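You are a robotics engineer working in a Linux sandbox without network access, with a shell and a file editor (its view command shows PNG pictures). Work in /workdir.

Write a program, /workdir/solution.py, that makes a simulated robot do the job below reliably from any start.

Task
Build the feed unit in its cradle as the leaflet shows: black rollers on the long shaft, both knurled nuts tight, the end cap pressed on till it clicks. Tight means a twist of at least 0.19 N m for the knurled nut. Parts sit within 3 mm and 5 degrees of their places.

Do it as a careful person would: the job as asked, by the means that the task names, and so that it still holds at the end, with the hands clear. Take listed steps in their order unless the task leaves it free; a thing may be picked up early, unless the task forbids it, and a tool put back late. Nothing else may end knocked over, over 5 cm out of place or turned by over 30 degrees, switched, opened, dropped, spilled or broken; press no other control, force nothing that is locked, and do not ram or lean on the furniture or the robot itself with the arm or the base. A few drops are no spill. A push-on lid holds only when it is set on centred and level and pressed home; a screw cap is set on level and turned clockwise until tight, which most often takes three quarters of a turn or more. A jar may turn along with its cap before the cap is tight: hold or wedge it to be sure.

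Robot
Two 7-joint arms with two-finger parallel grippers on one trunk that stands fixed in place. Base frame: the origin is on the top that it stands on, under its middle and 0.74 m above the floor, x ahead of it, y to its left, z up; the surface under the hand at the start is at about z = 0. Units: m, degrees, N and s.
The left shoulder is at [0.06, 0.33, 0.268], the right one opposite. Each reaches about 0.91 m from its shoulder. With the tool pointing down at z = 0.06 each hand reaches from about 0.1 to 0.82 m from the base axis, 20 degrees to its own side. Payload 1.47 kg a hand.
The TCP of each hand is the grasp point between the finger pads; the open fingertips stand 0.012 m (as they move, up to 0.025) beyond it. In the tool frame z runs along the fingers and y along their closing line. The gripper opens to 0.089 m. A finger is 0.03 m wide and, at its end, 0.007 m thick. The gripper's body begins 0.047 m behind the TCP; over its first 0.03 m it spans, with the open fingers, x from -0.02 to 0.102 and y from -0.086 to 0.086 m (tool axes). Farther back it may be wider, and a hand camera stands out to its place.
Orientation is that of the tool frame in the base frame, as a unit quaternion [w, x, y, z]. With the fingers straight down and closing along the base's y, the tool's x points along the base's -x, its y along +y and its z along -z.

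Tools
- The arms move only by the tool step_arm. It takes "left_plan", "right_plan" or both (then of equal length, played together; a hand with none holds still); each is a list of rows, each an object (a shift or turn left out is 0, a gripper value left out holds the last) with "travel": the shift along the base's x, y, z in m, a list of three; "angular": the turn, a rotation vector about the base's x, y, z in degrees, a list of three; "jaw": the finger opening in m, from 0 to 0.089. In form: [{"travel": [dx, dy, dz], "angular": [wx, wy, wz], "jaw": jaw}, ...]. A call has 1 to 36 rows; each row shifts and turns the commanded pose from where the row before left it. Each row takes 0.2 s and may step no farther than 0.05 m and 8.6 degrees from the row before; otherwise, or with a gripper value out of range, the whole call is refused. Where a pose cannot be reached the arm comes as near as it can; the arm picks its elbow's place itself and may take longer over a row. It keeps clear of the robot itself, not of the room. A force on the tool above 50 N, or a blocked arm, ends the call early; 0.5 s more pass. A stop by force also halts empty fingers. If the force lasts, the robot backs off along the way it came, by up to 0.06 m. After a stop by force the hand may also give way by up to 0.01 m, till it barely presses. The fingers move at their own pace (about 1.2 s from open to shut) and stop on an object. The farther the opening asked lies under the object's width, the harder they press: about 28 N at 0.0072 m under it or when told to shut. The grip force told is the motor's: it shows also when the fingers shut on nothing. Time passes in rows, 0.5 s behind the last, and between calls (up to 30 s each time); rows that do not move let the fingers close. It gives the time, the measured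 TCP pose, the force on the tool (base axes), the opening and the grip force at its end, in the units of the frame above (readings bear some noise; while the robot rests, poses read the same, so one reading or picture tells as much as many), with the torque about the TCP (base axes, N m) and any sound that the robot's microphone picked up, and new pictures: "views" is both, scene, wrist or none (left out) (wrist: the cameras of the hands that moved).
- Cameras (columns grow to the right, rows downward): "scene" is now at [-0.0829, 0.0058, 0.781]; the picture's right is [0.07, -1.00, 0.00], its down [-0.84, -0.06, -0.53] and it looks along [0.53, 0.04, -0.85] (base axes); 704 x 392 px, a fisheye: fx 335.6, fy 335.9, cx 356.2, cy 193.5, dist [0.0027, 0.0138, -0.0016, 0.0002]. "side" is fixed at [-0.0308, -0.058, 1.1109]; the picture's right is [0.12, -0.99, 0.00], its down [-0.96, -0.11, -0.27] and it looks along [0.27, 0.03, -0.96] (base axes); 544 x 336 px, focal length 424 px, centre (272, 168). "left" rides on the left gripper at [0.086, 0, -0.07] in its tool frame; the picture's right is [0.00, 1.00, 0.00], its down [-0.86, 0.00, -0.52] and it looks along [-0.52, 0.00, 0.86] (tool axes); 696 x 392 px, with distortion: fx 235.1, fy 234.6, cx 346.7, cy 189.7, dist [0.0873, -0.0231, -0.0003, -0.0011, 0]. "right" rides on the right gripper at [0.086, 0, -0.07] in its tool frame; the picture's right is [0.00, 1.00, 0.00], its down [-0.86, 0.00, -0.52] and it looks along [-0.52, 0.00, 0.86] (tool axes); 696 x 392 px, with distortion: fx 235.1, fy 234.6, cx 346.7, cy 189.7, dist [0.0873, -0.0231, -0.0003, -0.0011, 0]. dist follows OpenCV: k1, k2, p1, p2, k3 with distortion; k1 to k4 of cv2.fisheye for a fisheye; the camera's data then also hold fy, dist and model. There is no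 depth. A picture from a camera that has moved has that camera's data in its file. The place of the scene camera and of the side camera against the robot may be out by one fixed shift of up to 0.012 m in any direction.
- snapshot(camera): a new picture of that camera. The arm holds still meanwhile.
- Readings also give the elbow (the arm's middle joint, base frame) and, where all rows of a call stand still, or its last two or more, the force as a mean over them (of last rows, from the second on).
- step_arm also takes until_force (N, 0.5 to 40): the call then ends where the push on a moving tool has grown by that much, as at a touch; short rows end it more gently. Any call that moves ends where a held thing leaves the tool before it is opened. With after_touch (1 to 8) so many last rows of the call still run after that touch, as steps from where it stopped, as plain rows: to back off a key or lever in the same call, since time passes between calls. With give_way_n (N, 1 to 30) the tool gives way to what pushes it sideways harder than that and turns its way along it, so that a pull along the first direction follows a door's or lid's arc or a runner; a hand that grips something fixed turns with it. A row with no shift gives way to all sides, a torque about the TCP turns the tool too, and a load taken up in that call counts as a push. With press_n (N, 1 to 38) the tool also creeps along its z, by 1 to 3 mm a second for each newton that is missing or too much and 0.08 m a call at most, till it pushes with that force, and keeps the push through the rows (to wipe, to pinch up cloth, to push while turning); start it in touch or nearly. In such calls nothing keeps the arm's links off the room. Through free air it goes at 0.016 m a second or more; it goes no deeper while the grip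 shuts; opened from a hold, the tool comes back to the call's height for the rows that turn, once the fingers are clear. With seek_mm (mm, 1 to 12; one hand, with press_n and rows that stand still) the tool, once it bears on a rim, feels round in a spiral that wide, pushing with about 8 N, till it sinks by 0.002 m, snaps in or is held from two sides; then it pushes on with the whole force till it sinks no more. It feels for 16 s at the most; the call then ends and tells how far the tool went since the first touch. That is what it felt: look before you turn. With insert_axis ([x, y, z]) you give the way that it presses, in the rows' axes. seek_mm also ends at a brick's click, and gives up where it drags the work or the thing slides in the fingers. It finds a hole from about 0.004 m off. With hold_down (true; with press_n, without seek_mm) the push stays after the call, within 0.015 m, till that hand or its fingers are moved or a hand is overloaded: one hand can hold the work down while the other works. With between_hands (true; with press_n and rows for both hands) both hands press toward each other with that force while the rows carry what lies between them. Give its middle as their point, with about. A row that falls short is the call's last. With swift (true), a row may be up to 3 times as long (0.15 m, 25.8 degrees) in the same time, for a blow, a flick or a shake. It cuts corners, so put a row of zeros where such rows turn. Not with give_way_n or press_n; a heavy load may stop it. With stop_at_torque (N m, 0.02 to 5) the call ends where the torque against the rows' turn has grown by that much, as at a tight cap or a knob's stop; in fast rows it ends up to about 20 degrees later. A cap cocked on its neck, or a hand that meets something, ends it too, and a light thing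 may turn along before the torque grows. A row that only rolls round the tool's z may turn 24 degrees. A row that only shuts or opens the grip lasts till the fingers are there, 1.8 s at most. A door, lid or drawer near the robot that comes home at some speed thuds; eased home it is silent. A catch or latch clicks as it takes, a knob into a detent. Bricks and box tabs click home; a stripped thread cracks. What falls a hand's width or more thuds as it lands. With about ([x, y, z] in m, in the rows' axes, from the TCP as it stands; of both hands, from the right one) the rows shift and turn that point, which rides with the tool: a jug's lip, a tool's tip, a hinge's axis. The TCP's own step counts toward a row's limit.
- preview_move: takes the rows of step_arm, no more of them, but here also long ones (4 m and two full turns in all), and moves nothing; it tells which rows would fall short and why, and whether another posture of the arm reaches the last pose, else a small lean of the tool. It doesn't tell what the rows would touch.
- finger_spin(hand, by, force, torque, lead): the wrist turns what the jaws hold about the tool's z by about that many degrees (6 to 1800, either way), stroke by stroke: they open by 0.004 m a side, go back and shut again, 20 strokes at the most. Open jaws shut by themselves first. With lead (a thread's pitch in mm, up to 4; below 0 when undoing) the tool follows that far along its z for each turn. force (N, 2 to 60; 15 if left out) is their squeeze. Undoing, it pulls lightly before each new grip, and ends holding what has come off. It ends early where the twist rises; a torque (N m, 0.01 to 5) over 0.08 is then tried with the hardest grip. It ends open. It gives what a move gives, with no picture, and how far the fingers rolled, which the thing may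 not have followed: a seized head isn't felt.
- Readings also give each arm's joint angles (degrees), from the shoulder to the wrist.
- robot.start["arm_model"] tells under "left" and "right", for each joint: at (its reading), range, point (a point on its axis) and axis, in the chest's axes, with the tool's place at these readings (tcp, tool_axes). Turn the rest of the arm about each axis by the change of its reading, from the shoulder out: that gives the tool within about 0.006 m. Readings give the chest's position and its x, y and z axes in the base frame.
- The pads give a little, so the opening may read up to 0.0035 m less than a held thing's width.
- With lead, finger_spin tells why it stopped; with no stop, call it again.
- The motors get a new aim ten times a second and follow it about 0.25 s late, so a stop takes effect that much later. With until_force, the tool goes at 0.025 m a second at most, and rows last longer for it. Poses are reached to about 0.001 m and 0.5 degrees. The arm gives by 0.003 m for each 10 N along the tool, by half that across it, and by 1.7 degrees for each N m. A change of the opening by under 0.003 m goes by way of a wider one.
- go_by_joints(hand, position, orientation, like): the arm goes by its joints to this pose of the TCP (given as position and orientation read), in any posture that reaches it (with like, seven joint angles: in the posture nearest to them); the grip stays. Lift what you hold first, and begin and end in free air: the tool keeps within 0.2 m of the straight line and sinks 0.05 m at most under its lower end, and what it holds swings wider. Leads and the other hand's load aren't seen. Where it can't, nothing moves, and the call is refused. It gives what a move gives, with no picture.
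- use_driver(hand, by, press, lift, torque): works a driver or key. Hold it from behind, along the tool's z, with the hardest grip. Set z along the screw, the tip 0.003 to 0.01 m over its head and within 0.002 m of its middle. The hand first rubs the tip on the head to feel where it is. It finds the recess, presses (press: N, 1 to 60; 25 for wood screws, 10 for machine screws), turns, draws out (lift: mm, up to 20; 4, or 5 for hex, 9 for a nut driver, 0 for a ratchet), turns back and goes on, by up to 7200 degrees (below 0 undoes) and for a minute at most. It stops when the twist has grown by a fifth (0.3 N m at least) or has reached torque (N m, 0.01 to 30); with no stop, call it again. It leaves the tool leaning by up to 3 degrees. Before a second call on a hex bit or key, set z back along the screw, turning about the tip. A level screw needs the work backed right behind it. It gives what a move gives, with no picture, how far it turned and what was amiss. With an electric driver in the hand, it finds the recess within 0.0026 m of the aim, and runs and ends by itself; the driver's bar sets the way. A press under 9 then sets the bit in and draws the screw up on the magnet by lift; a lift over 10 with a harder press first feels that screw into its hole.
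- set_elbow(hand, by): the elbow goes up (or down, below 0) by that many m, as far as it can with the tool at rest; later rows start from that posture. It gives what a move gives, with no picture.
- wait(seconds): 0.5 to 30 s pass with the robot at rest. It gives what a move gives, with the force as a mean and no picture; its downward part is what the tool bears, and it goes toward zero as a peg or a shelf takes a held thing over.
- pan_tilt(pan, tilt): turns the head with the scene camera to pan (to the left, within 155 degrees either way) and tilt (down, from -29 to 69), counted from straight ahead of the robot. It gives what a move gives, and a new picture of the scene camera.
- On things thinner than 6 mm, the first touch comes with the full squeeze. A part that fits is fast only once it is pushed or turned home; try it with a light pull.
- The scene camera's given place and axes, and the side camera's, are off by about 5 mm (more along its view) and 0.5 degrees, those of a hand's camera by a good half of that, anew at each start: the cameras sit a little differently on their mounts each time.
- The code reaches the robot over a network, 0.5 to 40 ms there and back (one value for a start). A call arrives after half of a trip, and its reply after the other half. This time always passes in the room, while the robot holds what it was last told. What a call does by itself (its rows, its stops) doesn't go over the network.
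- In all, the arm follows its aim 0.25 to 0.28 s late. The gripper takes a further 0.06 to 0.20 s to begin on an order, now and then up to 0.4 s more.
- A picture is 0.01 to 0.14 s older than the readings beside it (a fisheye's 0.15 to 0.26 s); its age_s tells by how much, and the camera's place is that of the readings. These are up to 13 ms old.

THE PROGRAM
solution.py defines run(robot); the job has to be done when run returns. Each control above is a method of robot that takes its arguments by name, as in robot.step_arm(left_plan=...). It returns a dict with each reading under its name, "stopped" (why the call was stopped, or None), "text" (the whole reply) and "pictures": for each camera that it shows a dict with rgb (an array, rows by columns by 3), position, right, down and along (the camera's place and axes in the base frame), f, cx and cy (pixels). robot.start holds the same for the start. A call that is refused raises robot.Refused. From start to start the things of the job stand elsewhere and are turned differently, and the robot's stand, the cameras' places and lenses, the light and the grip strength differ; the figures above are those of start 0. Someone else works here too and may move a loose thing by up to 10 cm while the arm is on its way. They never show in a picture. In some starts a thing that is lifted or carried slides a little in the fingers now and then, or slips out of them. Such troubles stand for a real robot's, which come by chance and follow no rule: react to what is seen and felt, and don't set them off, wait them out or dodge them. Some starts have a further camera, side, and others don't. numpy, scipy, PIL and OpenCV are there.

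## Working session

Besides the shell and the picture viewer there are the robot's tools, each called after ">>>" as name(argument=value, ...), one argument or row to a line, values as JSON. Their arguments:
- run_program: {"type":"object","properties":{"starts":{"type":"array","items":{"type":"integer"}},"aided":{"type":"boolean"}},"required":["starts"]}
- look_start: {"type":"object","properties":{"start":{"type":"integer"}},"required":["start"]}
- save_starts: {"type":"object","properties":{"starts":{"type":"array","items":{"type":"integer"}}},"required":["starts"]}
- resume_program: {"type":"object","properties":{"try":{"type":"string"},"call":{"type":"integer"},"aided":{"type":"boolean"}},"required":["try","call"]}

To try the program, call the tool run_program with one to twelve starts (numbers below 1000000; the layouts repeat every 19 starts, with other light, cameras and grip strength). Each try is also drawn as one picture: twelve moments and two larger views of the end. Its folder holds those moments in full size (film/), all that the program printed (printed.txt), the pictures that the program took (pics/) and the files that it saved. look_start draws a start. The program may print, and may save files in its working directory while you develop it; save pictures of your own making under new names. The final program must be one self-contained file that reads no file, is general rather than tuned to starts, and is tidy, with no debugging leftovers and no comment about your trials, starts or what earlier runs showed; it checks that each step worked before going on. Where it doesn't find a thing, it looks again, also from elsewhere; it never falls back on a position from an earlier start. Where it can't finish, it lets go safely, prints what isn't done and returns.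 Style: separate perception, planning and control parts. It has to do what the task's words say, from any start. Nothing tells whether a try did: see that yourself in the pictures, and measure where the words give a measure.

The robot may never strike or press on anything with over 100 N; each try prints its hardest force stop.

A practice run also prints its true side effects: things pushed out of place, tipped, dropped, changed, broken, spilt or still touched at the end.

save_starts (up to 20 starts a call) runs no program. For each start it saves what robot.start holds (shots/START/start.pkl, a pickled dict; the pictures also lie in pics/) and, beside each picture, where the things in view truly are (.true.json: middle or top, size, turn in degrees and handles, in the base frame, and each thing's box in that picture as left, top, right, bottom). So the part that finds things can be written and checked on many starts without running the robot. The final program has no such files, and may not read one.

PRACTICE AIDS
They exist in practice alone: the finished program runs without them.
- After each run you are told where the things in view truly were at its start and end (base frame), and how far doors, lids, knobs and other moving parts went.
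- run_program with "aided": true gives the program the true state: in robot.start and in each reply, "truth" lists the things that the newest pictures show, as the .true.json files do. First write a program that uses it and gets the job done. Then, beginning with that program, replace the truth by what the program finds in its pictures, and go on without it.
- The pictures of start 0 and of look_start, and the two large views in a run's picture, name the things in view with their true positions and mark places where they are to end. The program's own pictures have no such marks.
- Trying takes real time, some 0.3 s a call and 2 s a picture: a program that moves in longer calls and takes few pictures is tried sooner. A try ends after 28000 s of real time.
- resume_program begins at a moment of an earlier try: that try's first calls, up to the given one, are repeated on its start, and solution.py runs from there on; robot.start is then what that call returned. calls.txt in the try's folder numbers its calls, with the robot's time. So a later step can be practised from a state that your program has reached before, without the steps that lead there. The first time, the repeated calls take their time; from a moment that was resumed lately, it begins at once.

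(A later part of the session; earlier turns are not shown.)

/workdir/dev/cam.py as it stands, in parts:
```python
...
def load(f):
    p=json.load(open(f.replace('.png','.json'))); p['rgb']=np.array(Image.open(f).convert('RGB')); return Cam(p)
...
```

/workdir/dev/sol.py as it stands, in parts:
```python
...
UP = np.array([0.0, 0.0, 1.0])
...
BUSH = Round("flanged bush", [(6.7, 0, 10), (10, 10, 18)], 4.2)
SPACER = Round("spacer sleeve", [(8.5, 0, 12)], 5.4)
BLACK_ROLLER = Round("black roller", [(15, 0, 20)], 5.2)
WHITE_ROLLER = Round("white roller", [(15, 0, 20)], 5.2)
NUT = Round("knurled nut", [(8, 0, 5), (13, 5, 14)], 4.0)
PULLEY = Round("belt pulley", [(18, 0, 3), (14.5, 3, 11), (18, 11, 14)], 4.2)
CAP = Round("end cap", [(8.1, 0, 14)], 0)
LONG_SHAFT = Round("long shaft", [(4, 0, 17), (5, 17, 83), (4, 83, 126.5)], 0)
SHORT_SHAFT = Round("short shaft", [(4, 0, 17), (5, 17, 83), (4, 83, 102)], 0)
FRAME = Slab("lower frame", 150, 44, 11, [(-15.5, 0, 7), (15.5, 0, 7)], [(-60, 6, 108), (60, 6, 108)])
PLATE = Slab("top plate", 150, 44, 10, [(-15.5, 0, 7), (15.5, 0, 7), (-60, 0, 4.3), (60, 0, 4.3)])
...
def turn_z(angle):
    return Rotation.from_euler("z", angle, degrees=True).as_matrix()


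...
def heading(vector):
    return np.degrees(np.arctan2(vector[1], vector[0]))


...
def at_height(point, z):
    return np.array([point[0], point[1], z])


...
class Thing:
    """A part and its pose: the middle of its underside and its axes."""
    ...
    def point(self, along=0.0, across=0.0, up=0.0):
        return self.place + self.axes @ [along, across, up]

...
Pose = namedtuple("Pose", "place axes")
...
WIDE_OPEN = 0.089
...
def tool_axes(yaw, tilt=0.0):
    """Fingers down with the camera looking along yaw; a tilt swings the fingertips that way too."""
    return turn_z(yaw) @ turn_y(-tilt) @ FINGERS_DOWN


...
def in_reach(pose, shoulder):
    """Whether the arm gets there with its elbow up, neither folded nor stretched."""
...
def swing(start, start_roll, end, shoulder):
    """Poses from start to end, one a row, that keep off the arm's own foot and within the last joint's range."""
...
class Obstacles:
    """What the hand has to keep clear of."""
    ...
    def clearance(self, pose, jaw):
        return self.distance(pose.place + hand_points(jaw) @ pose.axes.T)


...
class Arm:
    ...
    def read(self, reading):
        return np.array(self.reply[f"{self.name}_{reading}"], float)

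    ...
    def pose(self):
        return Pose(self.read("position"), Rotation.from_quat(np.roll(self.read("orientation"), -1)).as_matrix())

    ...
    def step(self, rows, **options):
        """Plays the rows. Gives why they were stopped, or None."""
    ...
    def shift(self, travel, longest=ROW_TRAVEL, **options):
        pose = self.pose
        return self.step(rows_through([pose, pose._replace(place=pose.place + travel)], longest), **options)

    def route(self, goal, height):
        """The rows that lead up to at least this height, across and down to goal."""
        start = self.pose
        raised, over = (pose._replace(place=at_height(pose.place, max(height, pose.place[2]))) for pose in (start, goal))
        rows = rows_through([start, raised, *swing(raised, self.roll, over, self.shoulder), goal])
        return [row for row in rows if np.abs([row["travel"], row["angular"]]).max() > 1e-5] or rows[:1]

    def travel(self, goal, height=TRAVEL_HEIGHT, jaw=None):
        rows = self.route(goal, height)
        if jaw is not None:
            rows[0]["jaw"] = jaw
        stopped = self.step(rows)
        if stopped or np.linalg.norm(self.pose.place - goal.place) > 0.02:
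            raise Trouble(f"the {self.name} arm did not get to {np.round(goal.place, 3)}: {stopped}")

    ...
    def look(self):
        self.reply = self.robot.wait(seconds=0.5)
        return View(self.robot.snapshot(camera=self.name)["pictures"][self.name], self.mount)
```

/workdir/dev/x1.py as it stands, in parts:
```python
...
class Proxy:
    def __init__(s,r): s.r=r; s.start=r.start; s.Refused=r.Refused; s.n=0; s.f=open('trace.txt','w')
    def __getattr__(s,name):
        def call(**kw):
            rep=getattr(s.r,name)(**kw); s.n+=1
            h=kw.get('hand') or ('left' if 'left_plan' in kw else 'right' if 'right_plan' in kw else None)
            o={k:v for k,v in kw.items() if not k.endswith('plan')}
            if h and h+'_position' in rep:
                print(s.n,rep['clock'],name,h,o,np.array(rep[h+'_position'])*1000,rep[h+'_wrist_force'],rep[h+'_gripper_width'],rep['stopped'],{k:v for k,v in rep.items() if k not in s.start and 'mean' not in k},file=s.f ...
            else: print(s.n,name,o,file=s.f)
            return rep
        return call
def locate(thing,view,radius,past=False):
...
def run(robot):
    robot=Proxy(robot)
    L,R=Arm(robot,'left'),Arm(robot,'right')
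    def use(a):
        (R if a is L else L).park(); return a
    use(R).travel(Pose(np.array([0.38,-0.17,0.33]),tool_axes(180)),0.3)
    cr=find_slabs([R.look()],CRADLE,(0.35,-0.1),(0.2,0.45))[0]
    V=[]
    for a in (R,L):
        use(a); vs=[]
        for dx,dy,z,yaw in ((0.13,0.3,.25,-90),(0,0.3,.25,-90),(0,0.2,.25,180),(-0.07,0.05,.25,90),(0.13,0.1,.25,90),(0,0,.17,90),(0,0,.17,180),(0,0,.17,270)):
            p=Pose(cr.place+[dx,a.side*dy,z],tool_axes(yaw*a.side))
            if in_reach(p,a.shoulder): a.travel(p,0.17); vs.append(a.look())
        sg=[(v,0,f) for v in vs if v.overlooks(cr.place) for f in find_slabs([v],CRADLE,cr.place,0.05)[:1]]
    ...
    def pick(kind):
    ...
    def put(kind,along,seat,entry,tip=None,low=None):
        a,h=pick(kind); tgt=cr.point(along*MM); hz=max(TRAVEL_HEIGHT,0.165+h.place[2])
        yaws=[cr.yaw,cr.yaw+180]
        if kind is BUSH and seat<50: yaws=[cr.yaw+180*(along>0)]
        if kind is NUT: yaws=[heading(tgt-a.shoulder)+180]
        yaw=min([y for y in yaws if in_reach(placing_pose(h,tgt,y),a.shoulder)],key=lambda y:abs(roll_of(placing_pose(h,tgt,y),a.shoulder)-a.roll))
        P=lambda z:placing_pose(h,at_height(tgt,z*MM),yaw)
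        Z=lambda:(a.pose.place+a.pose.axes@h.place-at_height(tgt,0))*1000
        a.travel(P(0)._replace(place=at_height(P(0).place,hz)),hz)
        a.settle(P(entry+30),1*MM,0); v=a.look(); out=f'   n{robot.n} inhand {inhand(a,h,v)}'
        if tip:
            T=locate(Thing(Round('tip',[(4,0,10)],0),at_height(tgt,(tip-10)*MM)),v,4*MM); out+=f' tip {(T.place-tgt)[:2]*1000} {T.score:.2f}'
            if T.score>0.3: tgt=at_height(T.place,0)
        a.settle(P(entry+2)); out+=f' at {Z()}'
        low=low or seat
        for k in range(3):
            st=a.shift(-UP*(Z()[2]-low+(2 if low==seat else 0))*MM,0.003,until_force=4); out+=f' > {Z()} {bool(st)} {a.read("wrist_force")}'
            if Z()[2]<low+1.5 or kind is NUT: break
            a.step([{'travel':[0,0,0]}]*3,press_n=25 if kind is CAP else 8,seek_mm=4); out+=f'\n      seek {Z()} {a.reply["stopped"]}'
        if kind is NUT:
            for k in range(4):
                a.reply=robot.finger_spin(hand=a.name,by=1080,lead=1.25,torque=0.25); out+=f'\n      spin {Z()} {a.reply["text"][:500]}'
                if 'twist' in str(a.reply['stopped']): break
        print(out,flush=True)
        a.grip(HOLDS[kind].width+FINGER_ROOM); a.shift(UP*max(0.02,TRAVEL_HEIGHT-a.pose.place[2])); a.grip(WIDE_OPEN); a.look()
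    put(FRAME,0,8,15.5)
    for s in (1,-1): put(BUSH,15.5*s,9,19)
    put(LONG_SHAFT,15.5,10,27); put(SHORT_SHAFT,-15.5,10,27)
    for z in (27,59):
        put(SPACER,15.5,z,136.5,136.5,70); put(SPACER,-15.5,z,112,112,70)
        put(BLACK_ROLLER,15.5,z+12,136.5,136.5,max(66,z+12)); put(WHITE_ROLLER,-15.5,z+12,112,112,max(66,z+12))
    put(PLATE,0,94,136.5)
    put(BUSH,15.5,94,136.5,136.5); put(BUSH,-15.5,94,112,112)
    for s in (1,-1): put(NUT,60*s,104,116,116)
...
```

```bash
cd /workdir; grep -v -E '^(left|right)_|^chest' runs/010_start16/printed.txt | cut -c1-260 | sed 's/; the commanded pose is now the measured one//; s/stopped in row//' | head -75; grep finger_spin runs/010_start16/trace.txt | cut -c1-500
```

```text
right [-1.15 -0.59  0.71 -1.3  -1.25 -2.43] [322.23 -25.6    0.  ] 90.14518776300163 7
left [ 0.29 -1.53 -2.43 10.81 -1.18  3.72] [322.35 -25.12   0.  ] 89.97336520229565 7
## 67 lower frame left yaw 262.2269365119289 clr 2.2 [395.24 -29.38] [-0.02 -0.11] [0. 0.] 0.71 w 0.0441 [-7.8   0.   26.38] dy 0.2 None
   n71 inhand None at [-0.36 -1.52 16.33] > [-0.62 -0.38  8.12] True [ 1.6 -0.7 -1.5]
## 100 flanged bush left yaw 260 clr 23.1 [238.33 -16.56] [-0.51  0.17] [ 0.77 -0.03] 0.48 w 0.0195 [ 0.11  0.   36.2 ] dy -0.1 [-0.43  0.56  0.47]
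   n104 inhand [-2.66 -3.08  0.29] at [-0.26  0.24 21.  ] > [ 0.44 -0.16  9.8 ] True [0.2 0.6 0. ]
## 130 flanged bush left yaw 310 clr 34.5 [513.57 239.25] [-0.05  0.04] [0.36 0.26] 0.50 w 0.0202 [-0.32  0.   36.6 ] dy 0.6 [-0.34  0.57  0.44]
   n134 inhand [0.39 0.56 0.31] at [ 0.46 -0.06 21.3 ] > [ 0.26  0.24 18.4 ] True [-0.6  1.5 -0.1]
      seek [-0.82  0.92  9.21]  3 (left hand): it sank and bears again, or is held from two sides > [-0.77  0.98  9.21] True [-0.2 -0.8  0.5]
## 160 long shaft left yaw 140 clr 19.1 [391.39 273.92] [0. 0.] [0. 0.] 0.00 w 0.0081 [ -0.14   0.   114.  ] dy 0.1 None
   n164 inhand None at [-0.3   0.08 28.5 ] > [ 0.2  -0.22 27.6 ] True [-0.3 -0.4 -1.2]
      seek [ 0.92 -1.79  8.31] None > [ 0.92 -1.79  8.31] False [-1.   0.7  9.2]
## 192 short shaft left yaw 120 clr 67.8 [391.39 225.92] [0. 0.] [0. 0.] 0.00 w 0.0078 [ -0.14   0.   109.4 ] dy -0.4 None
   n196 inhand None at [ 0.58 -0.46 29.5 ] > [-0.02 -0.55 27.8 ] True [ 0.  -0.3 -0.1]
      seek [-0.06  2.37  8.71]  3 (left hand): it sank and bears again, or is held from two sides > [0.04 2.37 8.71] False [-1.1  0.3  2.5]
## 223 spacer sleeve left yaw 70 clr 19.3 [ 189.95 -166.12] [ 0.25 -0.3 ] [-0.68  1.13] 0.52 w 0.0163 [ 0.08  0.   27.9 ] dy -0.1 [0.15 0.24 0.37]
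   n227 inhand [-0.17  0.27  0.4 ] tip [ 0.32 -0.3 ] 0.44 at [  0.11   0.11 139.  ] > [ 0.31 -0.59 69.  ] False [ 0.1  0.4 -0.7]
## 254 spacer sleeve left yaw 80 clr 28.6 [197.37  28.7 ] [-0.23 -0.35] [-0.25  0.81] 0.41 w 0.0168 [ 0.21  0.   27.1 ] dy -1.2 [-0.58  0.07  0.32]
   n258 inhand [-0.48  0.41  0.41] tip [-0.42 -0.09] 0.40 at [  0.27  -0.91 114.21] > [ 0.07 -1.61 70.51] False [ 0.5  0.4 -0.8]
## 285 black roller right yaw 150 clr 16.6 [ 374.64 -316.56] [-0.56  0.32] [ 0.5  -0.63] 0.43 w 0.03 [ 0.03  0.   30.2 ] dy -0.5 [0.36 0.44 0.37]
   n289 inhand [ 0.01 -0.29  0.44] tip [0.03 0.38] 0.40 at [  0.54   0.62 138.8 ] > [ 1.04 -0.16 65.8 ] False [-0.1  0.4  0.5]
## 317 white roller right yaw 250 clr 28.6 [ 354.84 -178.13] [-0.23 -0.02] [0.2  0.92] 0.66 w 0.0299 [ 0.52  0.   30.8 ] dy 0.4 [-0.06 -0.35  0.48]
   n321 inhand [-0.2  -0.38  0.45] tip [-0.52  0.26] 0.46 at [  1.13   0.75 113.7 ] > [ 0.53  0.55 67.2 ] False [-0.9  1.2 -1. ]
## 349 spacer sleeve right yaw 210 clr 48.0 [ 387.86 -370.4 ] [-0.85 -0.01] [-0.11  0.42] 0.53 w 0.0165 [ 0.27  0.   27.8 ] dy 0.4 [-0.24  0.72  0.41]
   n353 inhand [-0.07 -0.9   0.39] tip [-0.5  -0.21] 0.26 at [  0.1    0.93 138.  ] > [-0.7  -0.17 68.8 ] False [-0.5  0.3  0.5]
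## 379 spacer sleeve right yaw 160 clr 17.6 [ 332.8  -290.19] [-1.16 -0.06] [0.75 0.17] 0.52 w 0.0166 [-0.18  0.   27.9 ] dy 0.1 [-0.41  0.45  0.46]
   n383 inhand [-1.06  0.07  0.42] tip [-0.39  0.21] 0.45 at [  0.18   0.22 113.9 ] > [-0.32  0.62 68.3 ] False [-0.5  0.6 -0.1]
## 407 black roller right yaw 240 clr 18.9 [ 452.97 -211.97] [-0.21 -0.1 ] [0.28 1.37] 0.41 w 0.03 [-0.06  0.   30.7 ] dy -0.4 [-0.26 -0.02  0.44]
   n411 inhand [-0.38 -0.38  0.45] tip [0.28 0.3 ] 0.35 at [  0.47  -0.4  138.2 ] > [ 0.26  0.49 71.7 ] True [-0.5  0.6  1.5]
## 439 white roller right yaw 280 clr 48.7 [186.62 -57.91] [-0.87  0.19] [0.21 1.  ] 0.69 w 0.0301 [ 1.02  0.   29.8 ] dy -0.3 [-0.16 -0.5   0.43]
   n443 inhand [-0.55 -0.27  0.44] tip [-0.59  0.34] 0.41 at [ -0.34   0.07 113.8 ] > [-0.3  -0.07 71.8 ] True [ 0.3  0.  -0.3]
## 468 top plate right yaw 264.90281277127116 clr 12.9 [470.09 -95.41] [ 0.17 -0.2 ] [0. 0.] 0.67 w 0.0439 [ 0.1  0.  25.6] dy -0.7 None
   n472 inhand None at [ -0.05   0.58 138.1 ] > [ -0.25   0.88 115.5 ] True [-0.3  0.6 -0.9]
      seek [-0.87 -1.15 94.6 ]  3 (right hand): it sank and bears again, or is held from two sides > [-0.87 -1.25 94.8 ] True [ 1.2  0.6 -2.2]
## 501 flanged bush right yaw 290 clr 21.3 [215.13  80.58] [-1.89 -0.67] [0.75 0.68] 0.46 w 0.0196 [ 0.21  0.   36.6 ] dy -0.0 [-0.24 -0.38  0.41]
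   n505 inhand [-0.7 -0.1  0.5] tip [-0.27 -0.7 ] 0.38 at [ -0.08  -0.07 138.2 ] > [ 0.72 -0.17 94.9 ] True [0.6 0.5 1. ]
## 529 flanged bush left yaw 160 clr 19.8 [293.   248.69] [-1.14 -0.16] [ 0.85 -0.1 ] 0.50 w 0.0196 [-0.16  0.   36.9 ] dy -0.4 [-0.01  0.56  0.41]
   n533 inhand [-0.34  0.23  0.47] tip [-0.73 -0.87] 0.51 at [  0.03  -0.11 113.7 ] > [ -0.22  -0.05 103.9 ] True [-0.4  0.3  0.4]
      seek [ 5.88  0.16 94.7 ] None > [ 5.38 -0.04 94.5 ] False [-5.8  7.7 13.5]
## 563 knurled nut left yaw 110 clr 38.3 [418.83 105.81] [-0.07  0.09] [-0.77  0.4 ] 0.49 w 0.0254 [-0.77  0.   29.5 ] dy -0.1 [0.35 0.58 0.46]
   n567 inhand [1.03 0.22 0.42] tip [ 0.12 -0.96] 0.44 at [ -0.21  -0.61 117.8 ] > [ -0.21  -0.21 115.1 ] True [ 0.2 -1.3 -0.7]
      spin [  0.45   1.2  112.3 ] clock: 755.3
      spin [ -0.32   1.01 108.6 ] clock: 816.6
      spin [ -1.6    1.04 107.31] clock: 862.1
## 596 knurled nut left yaw 170 clr 16.9 [ 247.96 -148.  ] [-0.15  0.19] [0.54 0.36] 0.47 w 0.0252 [ 0.67  0.   28.4 ] dy 0.8 [0.07 0.42 0.49]
   n600 inhand [-0.35  0.38  0.41] tip [-0.39 -0.57] 0.52 at [  0.68   0.61 118.1 ] > [  0.23   0.44 112.5 ] True [-0.5  0.8  0.3]
      spin [ -0.74   1.46 109.71] clock: 952.2
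      spin [  0.05   1.58 108.2 ] clock: 1014.0
      spin [  0.11   0.02 107.71] clock: 1047.8
## 632 belt pulley right yaw 190 clr 74.4 [ 287.41 -273.11] [-0.04  0.23] [0.21 0.07] 0.59 w 0.0358 [ 0.28  0.   25.5 ] dy -0.3 [0.22 0.29 0.51]
   n636 inhand [-0.27  0.03  0.54] tip [-0.33 -0.28] 0.37 at [ -0.    -0.35 138.2 ] > [  1.1    0.25 112.7 ] True [-0.3  0.6  0.7]
Traceback (most recent call last):
  File "solution.py", line 822, in run
    put(PULLEY,15.5,112,136.5,136.5); put(CAP,15.5,126.5,136.5,136.5)
                                      ~~~^^^^^^^^^^^^^^^^^^^^^^^^^^^^
  File "solution.py", line 789, in put
    a,h=pick(kind); tgt=cr.point(along*MM); hz=max(TRAVEL_HEIGHT,0.165+h.place[2])
        ~~~~^^^^^^
  File "solution.py", line 770, in pick
    _,c,a,t,yaw=max(best,key=lambda b:b[0]); use(a); things.remove(t)
                ~~~^^^^^^^^^^^^^^^^^^^^^^^^
ValueError: max() iterable argument is empty
576 755.3 finger_spin left {'hand': 'left', 'by': 1080, 'lead': 1.25, 'torque': 0.25} [322.2  35.6 141.8] [0.1, -0.4, 0.1] 0.0387 None {'fingers rolled': 1050.0, 'strokes': 7}
577 816.6 finger_spin left {'hand': 'left', 'by': 1080, 'lead': 1.25, 'torque': 0.25} [321.5  35.1 138.1] [-0.6, 0.5, -0.5] 0.0384 None {'fingers rolled': 900.0, 'strokes': 6}
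578 862.1 finger_spin left {'hand': 'left', 'by': 1080, 'lead': 1.25, 'torque': 0.25} [321.9  35.1 136.8] [-0.3, -0.1, 0.3] 0.0384 the twist at the wrist rose to the torque asked for {'fingers rolled': 386.0, 'strokes': 5}
609 952.2 finger_spin left {'hand': 'left', 'by': 1080, 'lead': 1.25, 'torque': 0.25} [321.2 -85.2 138.1] [0.3, 0.1, -0.9] 0.0386 None {'fingers rolled': 1080.0, 'strokes': 7}
610 1014.0 finger_spin left {'hand': 'left', 'by': 1080, 'lead': 1.25, 'torque': 0.25} [321.7 -84.8 136.6] [0.9, -0.4, 1.0] 0.0386 None {'fingers rolled': 910.0, 'strokes': 6}
611 1047.8 finger_spin left {'hand': 'left', 'by': 1080, 'lead': 1.25, 'torque': 0.25} [321.5 -85.  136.1] [-0.2, 0.0, -0.8] 0.0386 the twist at the wrist rose to the torque asked for {'fingers rolled': 183.0, 'strokes': 4}
```

```bash
cd /workdir; tail -7 runs/010_start17/trace.txt | cut -c1-250;  tail -6 runs/010_start2/trace.txt | cut -c1-250; head -2 runs/010_start2/printed.txt
```

```text
130 187.7 step_arm left {} [404.2  92.8  37.4] [-0.8, 0.2, -0.6] 0.0285 None {"left joints allow a turn about the tool's z of": [360.0, -30.0]}
131 188.4 step_arm left {} [405.3  92.6  36.5] [0.0, 0.3, 0.4] 0.0285 None {"left joints allow a turn about the tool's z of": [360.0, -30.0]}
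132 189.2 step_arm left {} [405.   94.   36.8] [-0.1, 0.1, 0.5] 0.0285 None {"left joints allow a turn about the tool's z of": [360.0, -30.0]}
133 190.3 step_arm left {} [405.   94.   36.8] [-0.1, 0.0, 0.0] 0.0193 None {"left joints allow a turn about the tool's z of": [360.0, -30.0]}
134 wait {'seconds': 0.5}
135 snapshot {'camera': 'left'}
136 196.2 step_arm left {} [351.5   6.8 210.4] [-1.0, -1.2, -0.1] 0.0 stopped in row 22 (left hand): the held thing left the tool; the commanded pose is now the measured one {"left joints allow a turn about the tool's z of": [190.0, -150.0], 'heard':
450 515.9 step_arm right {} [ 480.  -121.5   26.2] [0.2, -0.2, -1.2] 0.0516 None {"right joints allow a turn about the tool's z of": [200.0, -170.0]}
451 516.6 step_arm right {} [ 479.6 -121.6   24.9] [0.4, -0.2, -0.3] 0.0516 None {"right joints allow a turn about the tool's z of": [200.0, -170.0]}
452 518.2 step_arm right {} [ 479.5 -121.5   25.9] [-0.3, -1.2, -0.2] 0.0441 None {"right joints allow a turn about the tool's z of": [200.0, -170.0]}
453 wait {'seconds': 0.5}
454 snapshot {'camera': 'right'}
455 521.1 step_arm right {} [436.7 -91.5 208.8] [-0.7, 0.1, 0.4] 0.0 stopped in row 7 (right hand): the held thing left the tool; the commanded pose is now the measured one {"right joints allow a turn about the tool's z of": [210.0, -180.0], 'stopped
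right [-1.35 -0.21  3.69  2.45  1.46  2.99] [321.31 -24.9    0.  ] 90.06466315661108 7
left [1.38 3.41 1.76 1.58 3.23 0.28] [321.97 -24.68   0.  ] 90.05542012597058 7
```

```bash
cd /workdir; ls -l --time-style=full-iso runs/010_start16 runs/010_start17 runs/010_start2 | awk '{print $7,$9}' | cut -c1-8,19-; ls -l --time-style=full-iso runs/010_start16/pics/*.png | awk '{print substr($7,1,8),$9}' | sed -n '1~20p'; tail -1 runs/010_start17/trace.txt | cut -c200-;  tail -1 runs/010_start2/trace.txt | cut -c200-; grep -c heard runs/010_start*/trace.txt; grep -E 'seek_mm' runs/010_start16/trace.txt | cut -c1-600 | sed 's/"left joints[^]]*]//'; grep heard runs/010_start16/trace.txt | sed 's/step_arm.*heard/ /' | cut -c1-150
```

```text
 
 
00:00:00 calls.txt
15:14:15 film
00:00:00 film.png
15:13:33 pics
15:13:33 printed.txt
14:27:02 solution.py
14:29:19 state.pkl
15:13:33 trace.txt
 
 
 
00:00:00 calls.txt
14:33:00 film
00:00:00 film.png
14:32:24 pics
14:32:33 printed.txt
14:27:01 solution.py
14:29:17 state.pkl
14:32:33 trace.txt
 
 
 
00:00:00 calls.txt
14:43:44 film
00:00:00 film.png
14:43:17 pics
14:43:19 printed.txt
14:27:01 solution.py
14:29:15 state.pkl
14:43:19 trace.txt
00:00:00 runs/010_start16/pics/000_left.png
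00:00:00 runs/010_start16/pics/064_left.png
00:00:00 runs/010_start16/pics/213_left.png
00:00:00 runs/010_start16/pics/347_right.png
00:00:00 runs/010_start16/pics/473_right.png
00:00:00 runs/010_start16/pics/602_left.png
n about the tool's z of": [190.0, -150.0], 'heard': 'thud', 'stopped in row 22 (left hand)': 'the held thing left the tool; the commanded pose is now the measured one'}
n about the tool's z of": [210.0, -180.0], 'stopped in row 7 (right hand)': 'the held thing left the tool; the commanded pose is now the measured one'}
runs/010_start16/trace.txt:0
runs/010_start17/trace.txt:1
runs/010_start2/trace.txt:0
143 183.4 step_arm left {'press_n': 8, 'seek_mm': 4} [320.9 -39.4  45.8] [0.8, -1.2, 0.5] 0.0202 stopped in row 3 (left hand): it sank and bears again, or is held from two sides; the commanded pose is now the measured one {, 'the left tool went since the first touch': [-0.0019, 0.0014, -0.0005], 'stopped in row 3 (left hand)': 'it sank and bears again, or is held from two sides; the commanded pose is now the measured one'}
173 231.7 step_arm left {'press_n': 8, 'seek_mm': 4} [322.8 -10.1 122.3] [-0.7, 0.3, 9.4] 0.0081 None {, 'the left tool went since the first touch': [0.0001, 0.0002, -0.0017]}
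202 273.1 step_arm left {'press_n': 8, 'seek_mm': 4} [321.2 -37.  118.1] [-1.0, 0.2, 1.5] 0.0078 stopped in row 3 (left hand): it sank and bears again, or is held from two sides; the commanded pose is now the measured one {, 'the left tool went since the first touch': [-0.0013, 0.0055, -0.019], 'stopped in row 3 (left hand)': 'it sank and bears again, or is held from two sides; the commanded pose is now the measured one'}
481 578.2 step_arm right {'press_n': 8, 'seek_mm': 4} [321.3 -25.9 120.2] [0.4, -0.3, 0.6] 0.0439 stopped in row 3 (right hand): it sank and bears again, or is held from two sides; the commanded pose is now the measured one {"right joints allow a turn about the tool's z of": [210.0, -180.0], 'the right tool went since the first touch': [-0.0012, -0.0015, -0.0103], 'stopped in row 3 (right hand)': 'it sank and bears again, or is held from two sides; the commanded pose is now the measured one'}
542 660.7 step_arm left {'press_n': 8, 'seek_mm': 4} [327.8 -41.8 131.6] [-5.2, 8.1, 9.9] 0.0193 None {, 'the left tool went since the first touch': [0.0063, -0.0002, -0.0001]}
```

View /workdir/runs/010_start16/film.png

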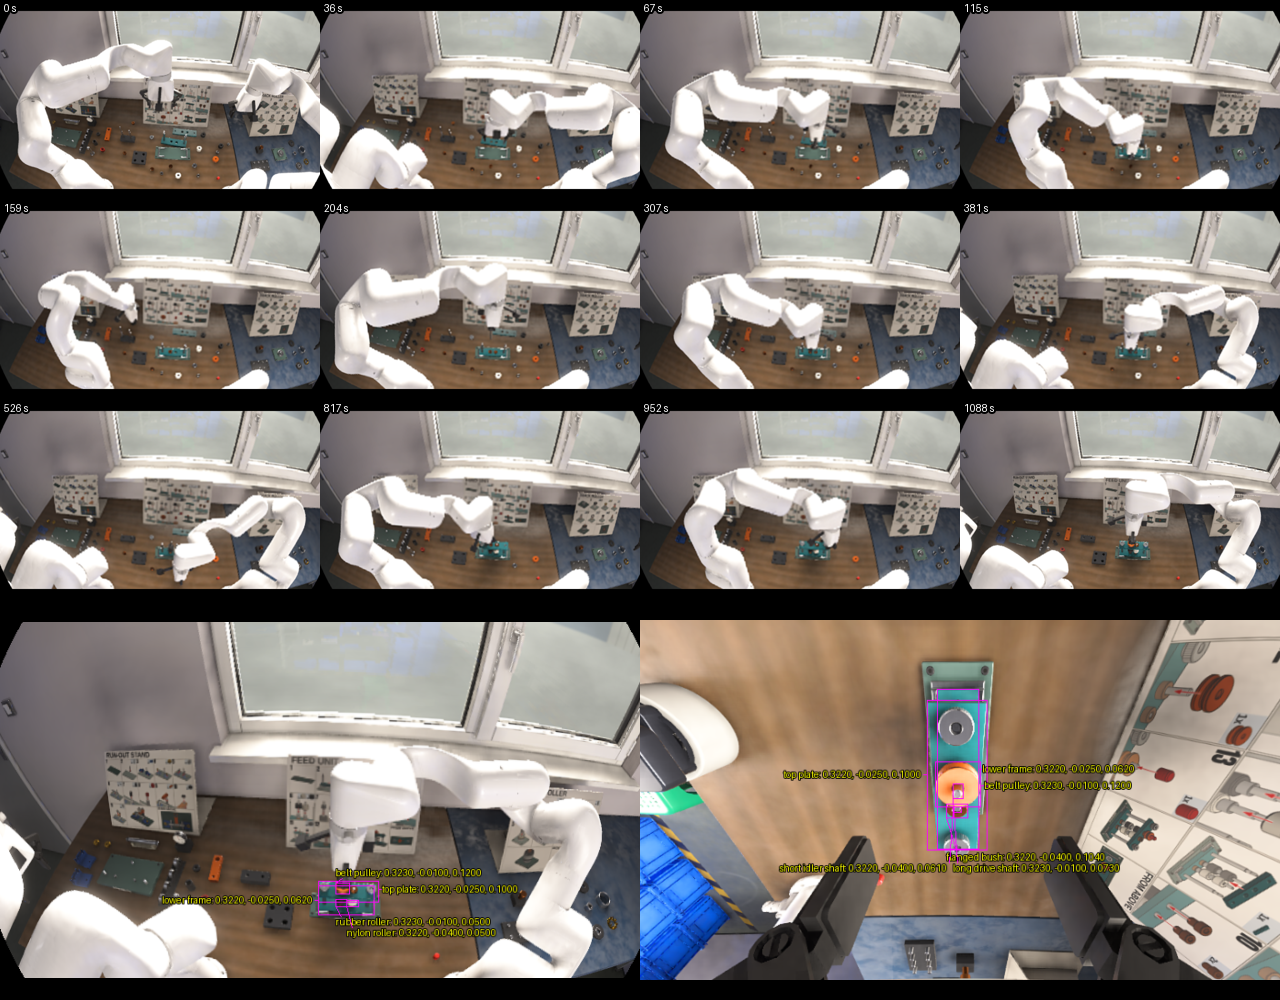

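```bash
cd /workdir/dev; python3 - <<'E'
s=open('x1.py').read()
head=s[:s.index("    put(FRAME,0,8,15.5)")]
head=head.replace("s.f=open('trace.txt','w')","s.f=open('trace.txt','w'); s.pics=[]").replace("            return rep\n","            if name=='snapshot': s.pics.append((s.n,kw['camera'],rep['pictures'][kw['camera']],rep.get('truth')))\n            return rep\n")
head=head.replace("and 'mean' not in k","and 'mean' not in k and 'allow' not in k and 'stopped' not in k")
head=head.replace("    robot=Proxy(robot)\n","    robot=Proxy(robot); lay=min(range(19),key=lambda i:np.linalg.norm(np.subtract(LP[i],robot.start['left_position']))); rng=np.random.default_rng(lay)\n")
head=head.replace("""            for k in range(4):
                a.reply=robot.finger_spin(hand=a.name,by=1080,lead=1.25,torque=0.25); out+=f'\\n      spin {Z()} {a.reply["text"][:500]}'
""","""            for k in range(4):
                a.reply=robot.finger_spin(hand=a.name,by=1800,lead=1.25,torque=0.3); out+=f'\\n      spin {Z()}'
""")
head=head.replace("            a.step([{'travel':[0,0,0]}]*3,press_n=25 if kind is CAP else 8,seek_mm=4)","""            if kind is CAP:
                for f in (8,14,20,28,36):
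                    a.step([{}]*5,press_n=f); out+=f'\\n  press {f} {Z()} {a.reply.get("heard")} {a.read("wrist_force")} {a.reply["stopped"]}'
                break
            a.step([{'travel':[0,0,0]}]*3,press_n=8,seek_mm=4)""").replace("until_force=4","until_force=8")
import pickle
LP=[pickle.load(open(f'/workdir/shots/{i}/start.pkl','rb'))['left_position'] for i in range(19)]
head=head.replace("    use(R).travel(Pose(np.array([0.38","""    if lay==3:
        use(R); res=[]
        for r in (0.13,0.16,0.2,0.24,0.3,0.36,0.42,0.5,0.6,0.68):
            R.travel(Pose(at_height(R.shoulder+0.38*turn_z(20)[:,0],0.25),tool_axes(200)))
            for rel in (30,60,90,135,180,225,270,330):
                for tilt in (-60,-45,-30,-15,0,15,30,45):
                    if r<0.3 and abs(tilt)>30 and rel!=180: continue
                    g=Pose(at_height(R.shoulder+r*turn_z(20)[:,0],0.03),tool_axes(20+rel,tilt))
                    ps=[R.pose]+swing(R.pose,R.roll,g._replace(place=g.place+0.12*UP),R.shoulder); ps=ps[:-1:3]+[ps[-1],g]
                    rows=[{'travel':(b.place-a.place).tolist(),'angular':Rotation.from_matrix(b.axes@a.axes.T).as_rotvec(degrees=True).tolist()} for a,b in zip(ps,ps[1:])]
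                    rep=robot.preview_move(right_plan=rows); res.append((r,rel,tilt,len(rows),{k:v for k,v in rep.items() if k!='truth'}))
        pickle.dump(res,open('prev.pkl','wb')); return
    use(R).travel(Pose(np.array([0.38""")
tail='''
    def save(): pickle.dump(dict(L=L.mount,R=R.mount,pics=robot.pics,marks=marks,things0=things0),open('drop.pkl','wb'))
    marks=[]; things0=[(t.kind and t.kind.name,t.place,t.axes) for t in things]
    if lay in (1,13):
        put(FRAME,0,8,15.5); put(BUSH,15.5,9.5,19.5); put(LONG_SHAFT,15.5,10,27.5); put(PLATE,0,95,136.5); put(BUSH,15.5,95,136.5,136.5)
        if lay==13: put(PULLEY,15.5,113,136.5,136.5)
        put(CAP,15.5,126.5,136.5,136.5); save(); return
    def truths(n0): return {(t['name'],tuple(t['centre'])):t for n,_,_,tr in robot.pics if n>n0 for t in tr or []}
    T0=truths(0)
    try:
        put(FRAME,0,8,15.5); things.append(Thing(FRAME,cr.point(up=0.008),cr.axes))
        for kind in [BUSH,SPACER,[BLACK_ROLLER,WHITE_ROLLER][lay%2],NUT,[CAP,PULLEY,CAP][lay%3],[LONG_SHAFT,SHORT_SHAFT][lay//2%2]]:
            try: a,h=pick(kind)
            except ValueError: continue
            z=0.15+h.place[2]; a.shift(UP*(z-a.pose.place[2]))
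            rows=a.route(Pose(cr.point(0,0,z),tool_axes(heading(cr.place-a.shoulder)+np.clip(a.roll,40,320))),z)
            k=rng.integers(len(rows)); rows[k]['jaw']=a.width+0.004; a.step(rows+[{}]*3); marks.append(('drop',kind.name,a.pose.place,k/len(rows)))
        n0=robot.n
        for a in sorted((L,R),key=lambda a:a.parked):
            use(a)
            for dx,dy,z,yaw in ((0.05,0.25,.25,-90),(0,0.1,.25,180),(0,0.05,.25,90)):
                p=Pose(cr.place+[dx,a.side*dy,z],tool_axes(yaw*a.side))
                if in_reach(p,a.shoulder): a.travel(p,0.17,WIDE_OPEN); a.look()
        marks.append(('survey',n0,robot.n))
        new=[]
        for (n,c),t in truths(n0).items():
            if n!='lower frame' and not any(n==n2 and np.linalg.norm(np.subtract(c,c2))<0.003 for n2,c2 in list(T0)+[(u['name'],u['centre']) for u in new]): new.append(t)
        ob=Obstacles(things)
        for t in sorted(new,key=lambda t:t['centre'][1]*(-1 if R.parked else 1)):
            c=np.array(t['centre']); print('FELL',t['name'],t['centre'],t['tilt']); n0=robot.n
            for a in sorted((L,R),key=lambda a:a.parked):
                ps=[next((p for z in (0.07,0.1,0.13,0.16,0.2) for p in [Pose(at_height(c,z),tool_axes(heading(c-a.shoulder)+rel))] if ob.clearance(p,WIDE_OPEN)>0.015 and in_reach(p,a.shoulder)),None) for rel in (60,180,300)]
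                if all(ps) and c[2]>0:
                    use(a)
                    for p in ps: a.travel(p,0.17,WIDE_OPEN); a.look()
                    marks.append(('close',n0,robot.n,t)); break
    except Trouble as e: print('TROUBLE',e)
    save(); print('.'*10+'\\n'*2500)
'''
open('x2.py','w').write(f"\nLP={LP}\n"+head+tail)
E
cat sol.py x2.py > ../solution.py; python3 -c "import sys;sys.path.insert(0,'..');import solution"
```

```text
(no output)
```

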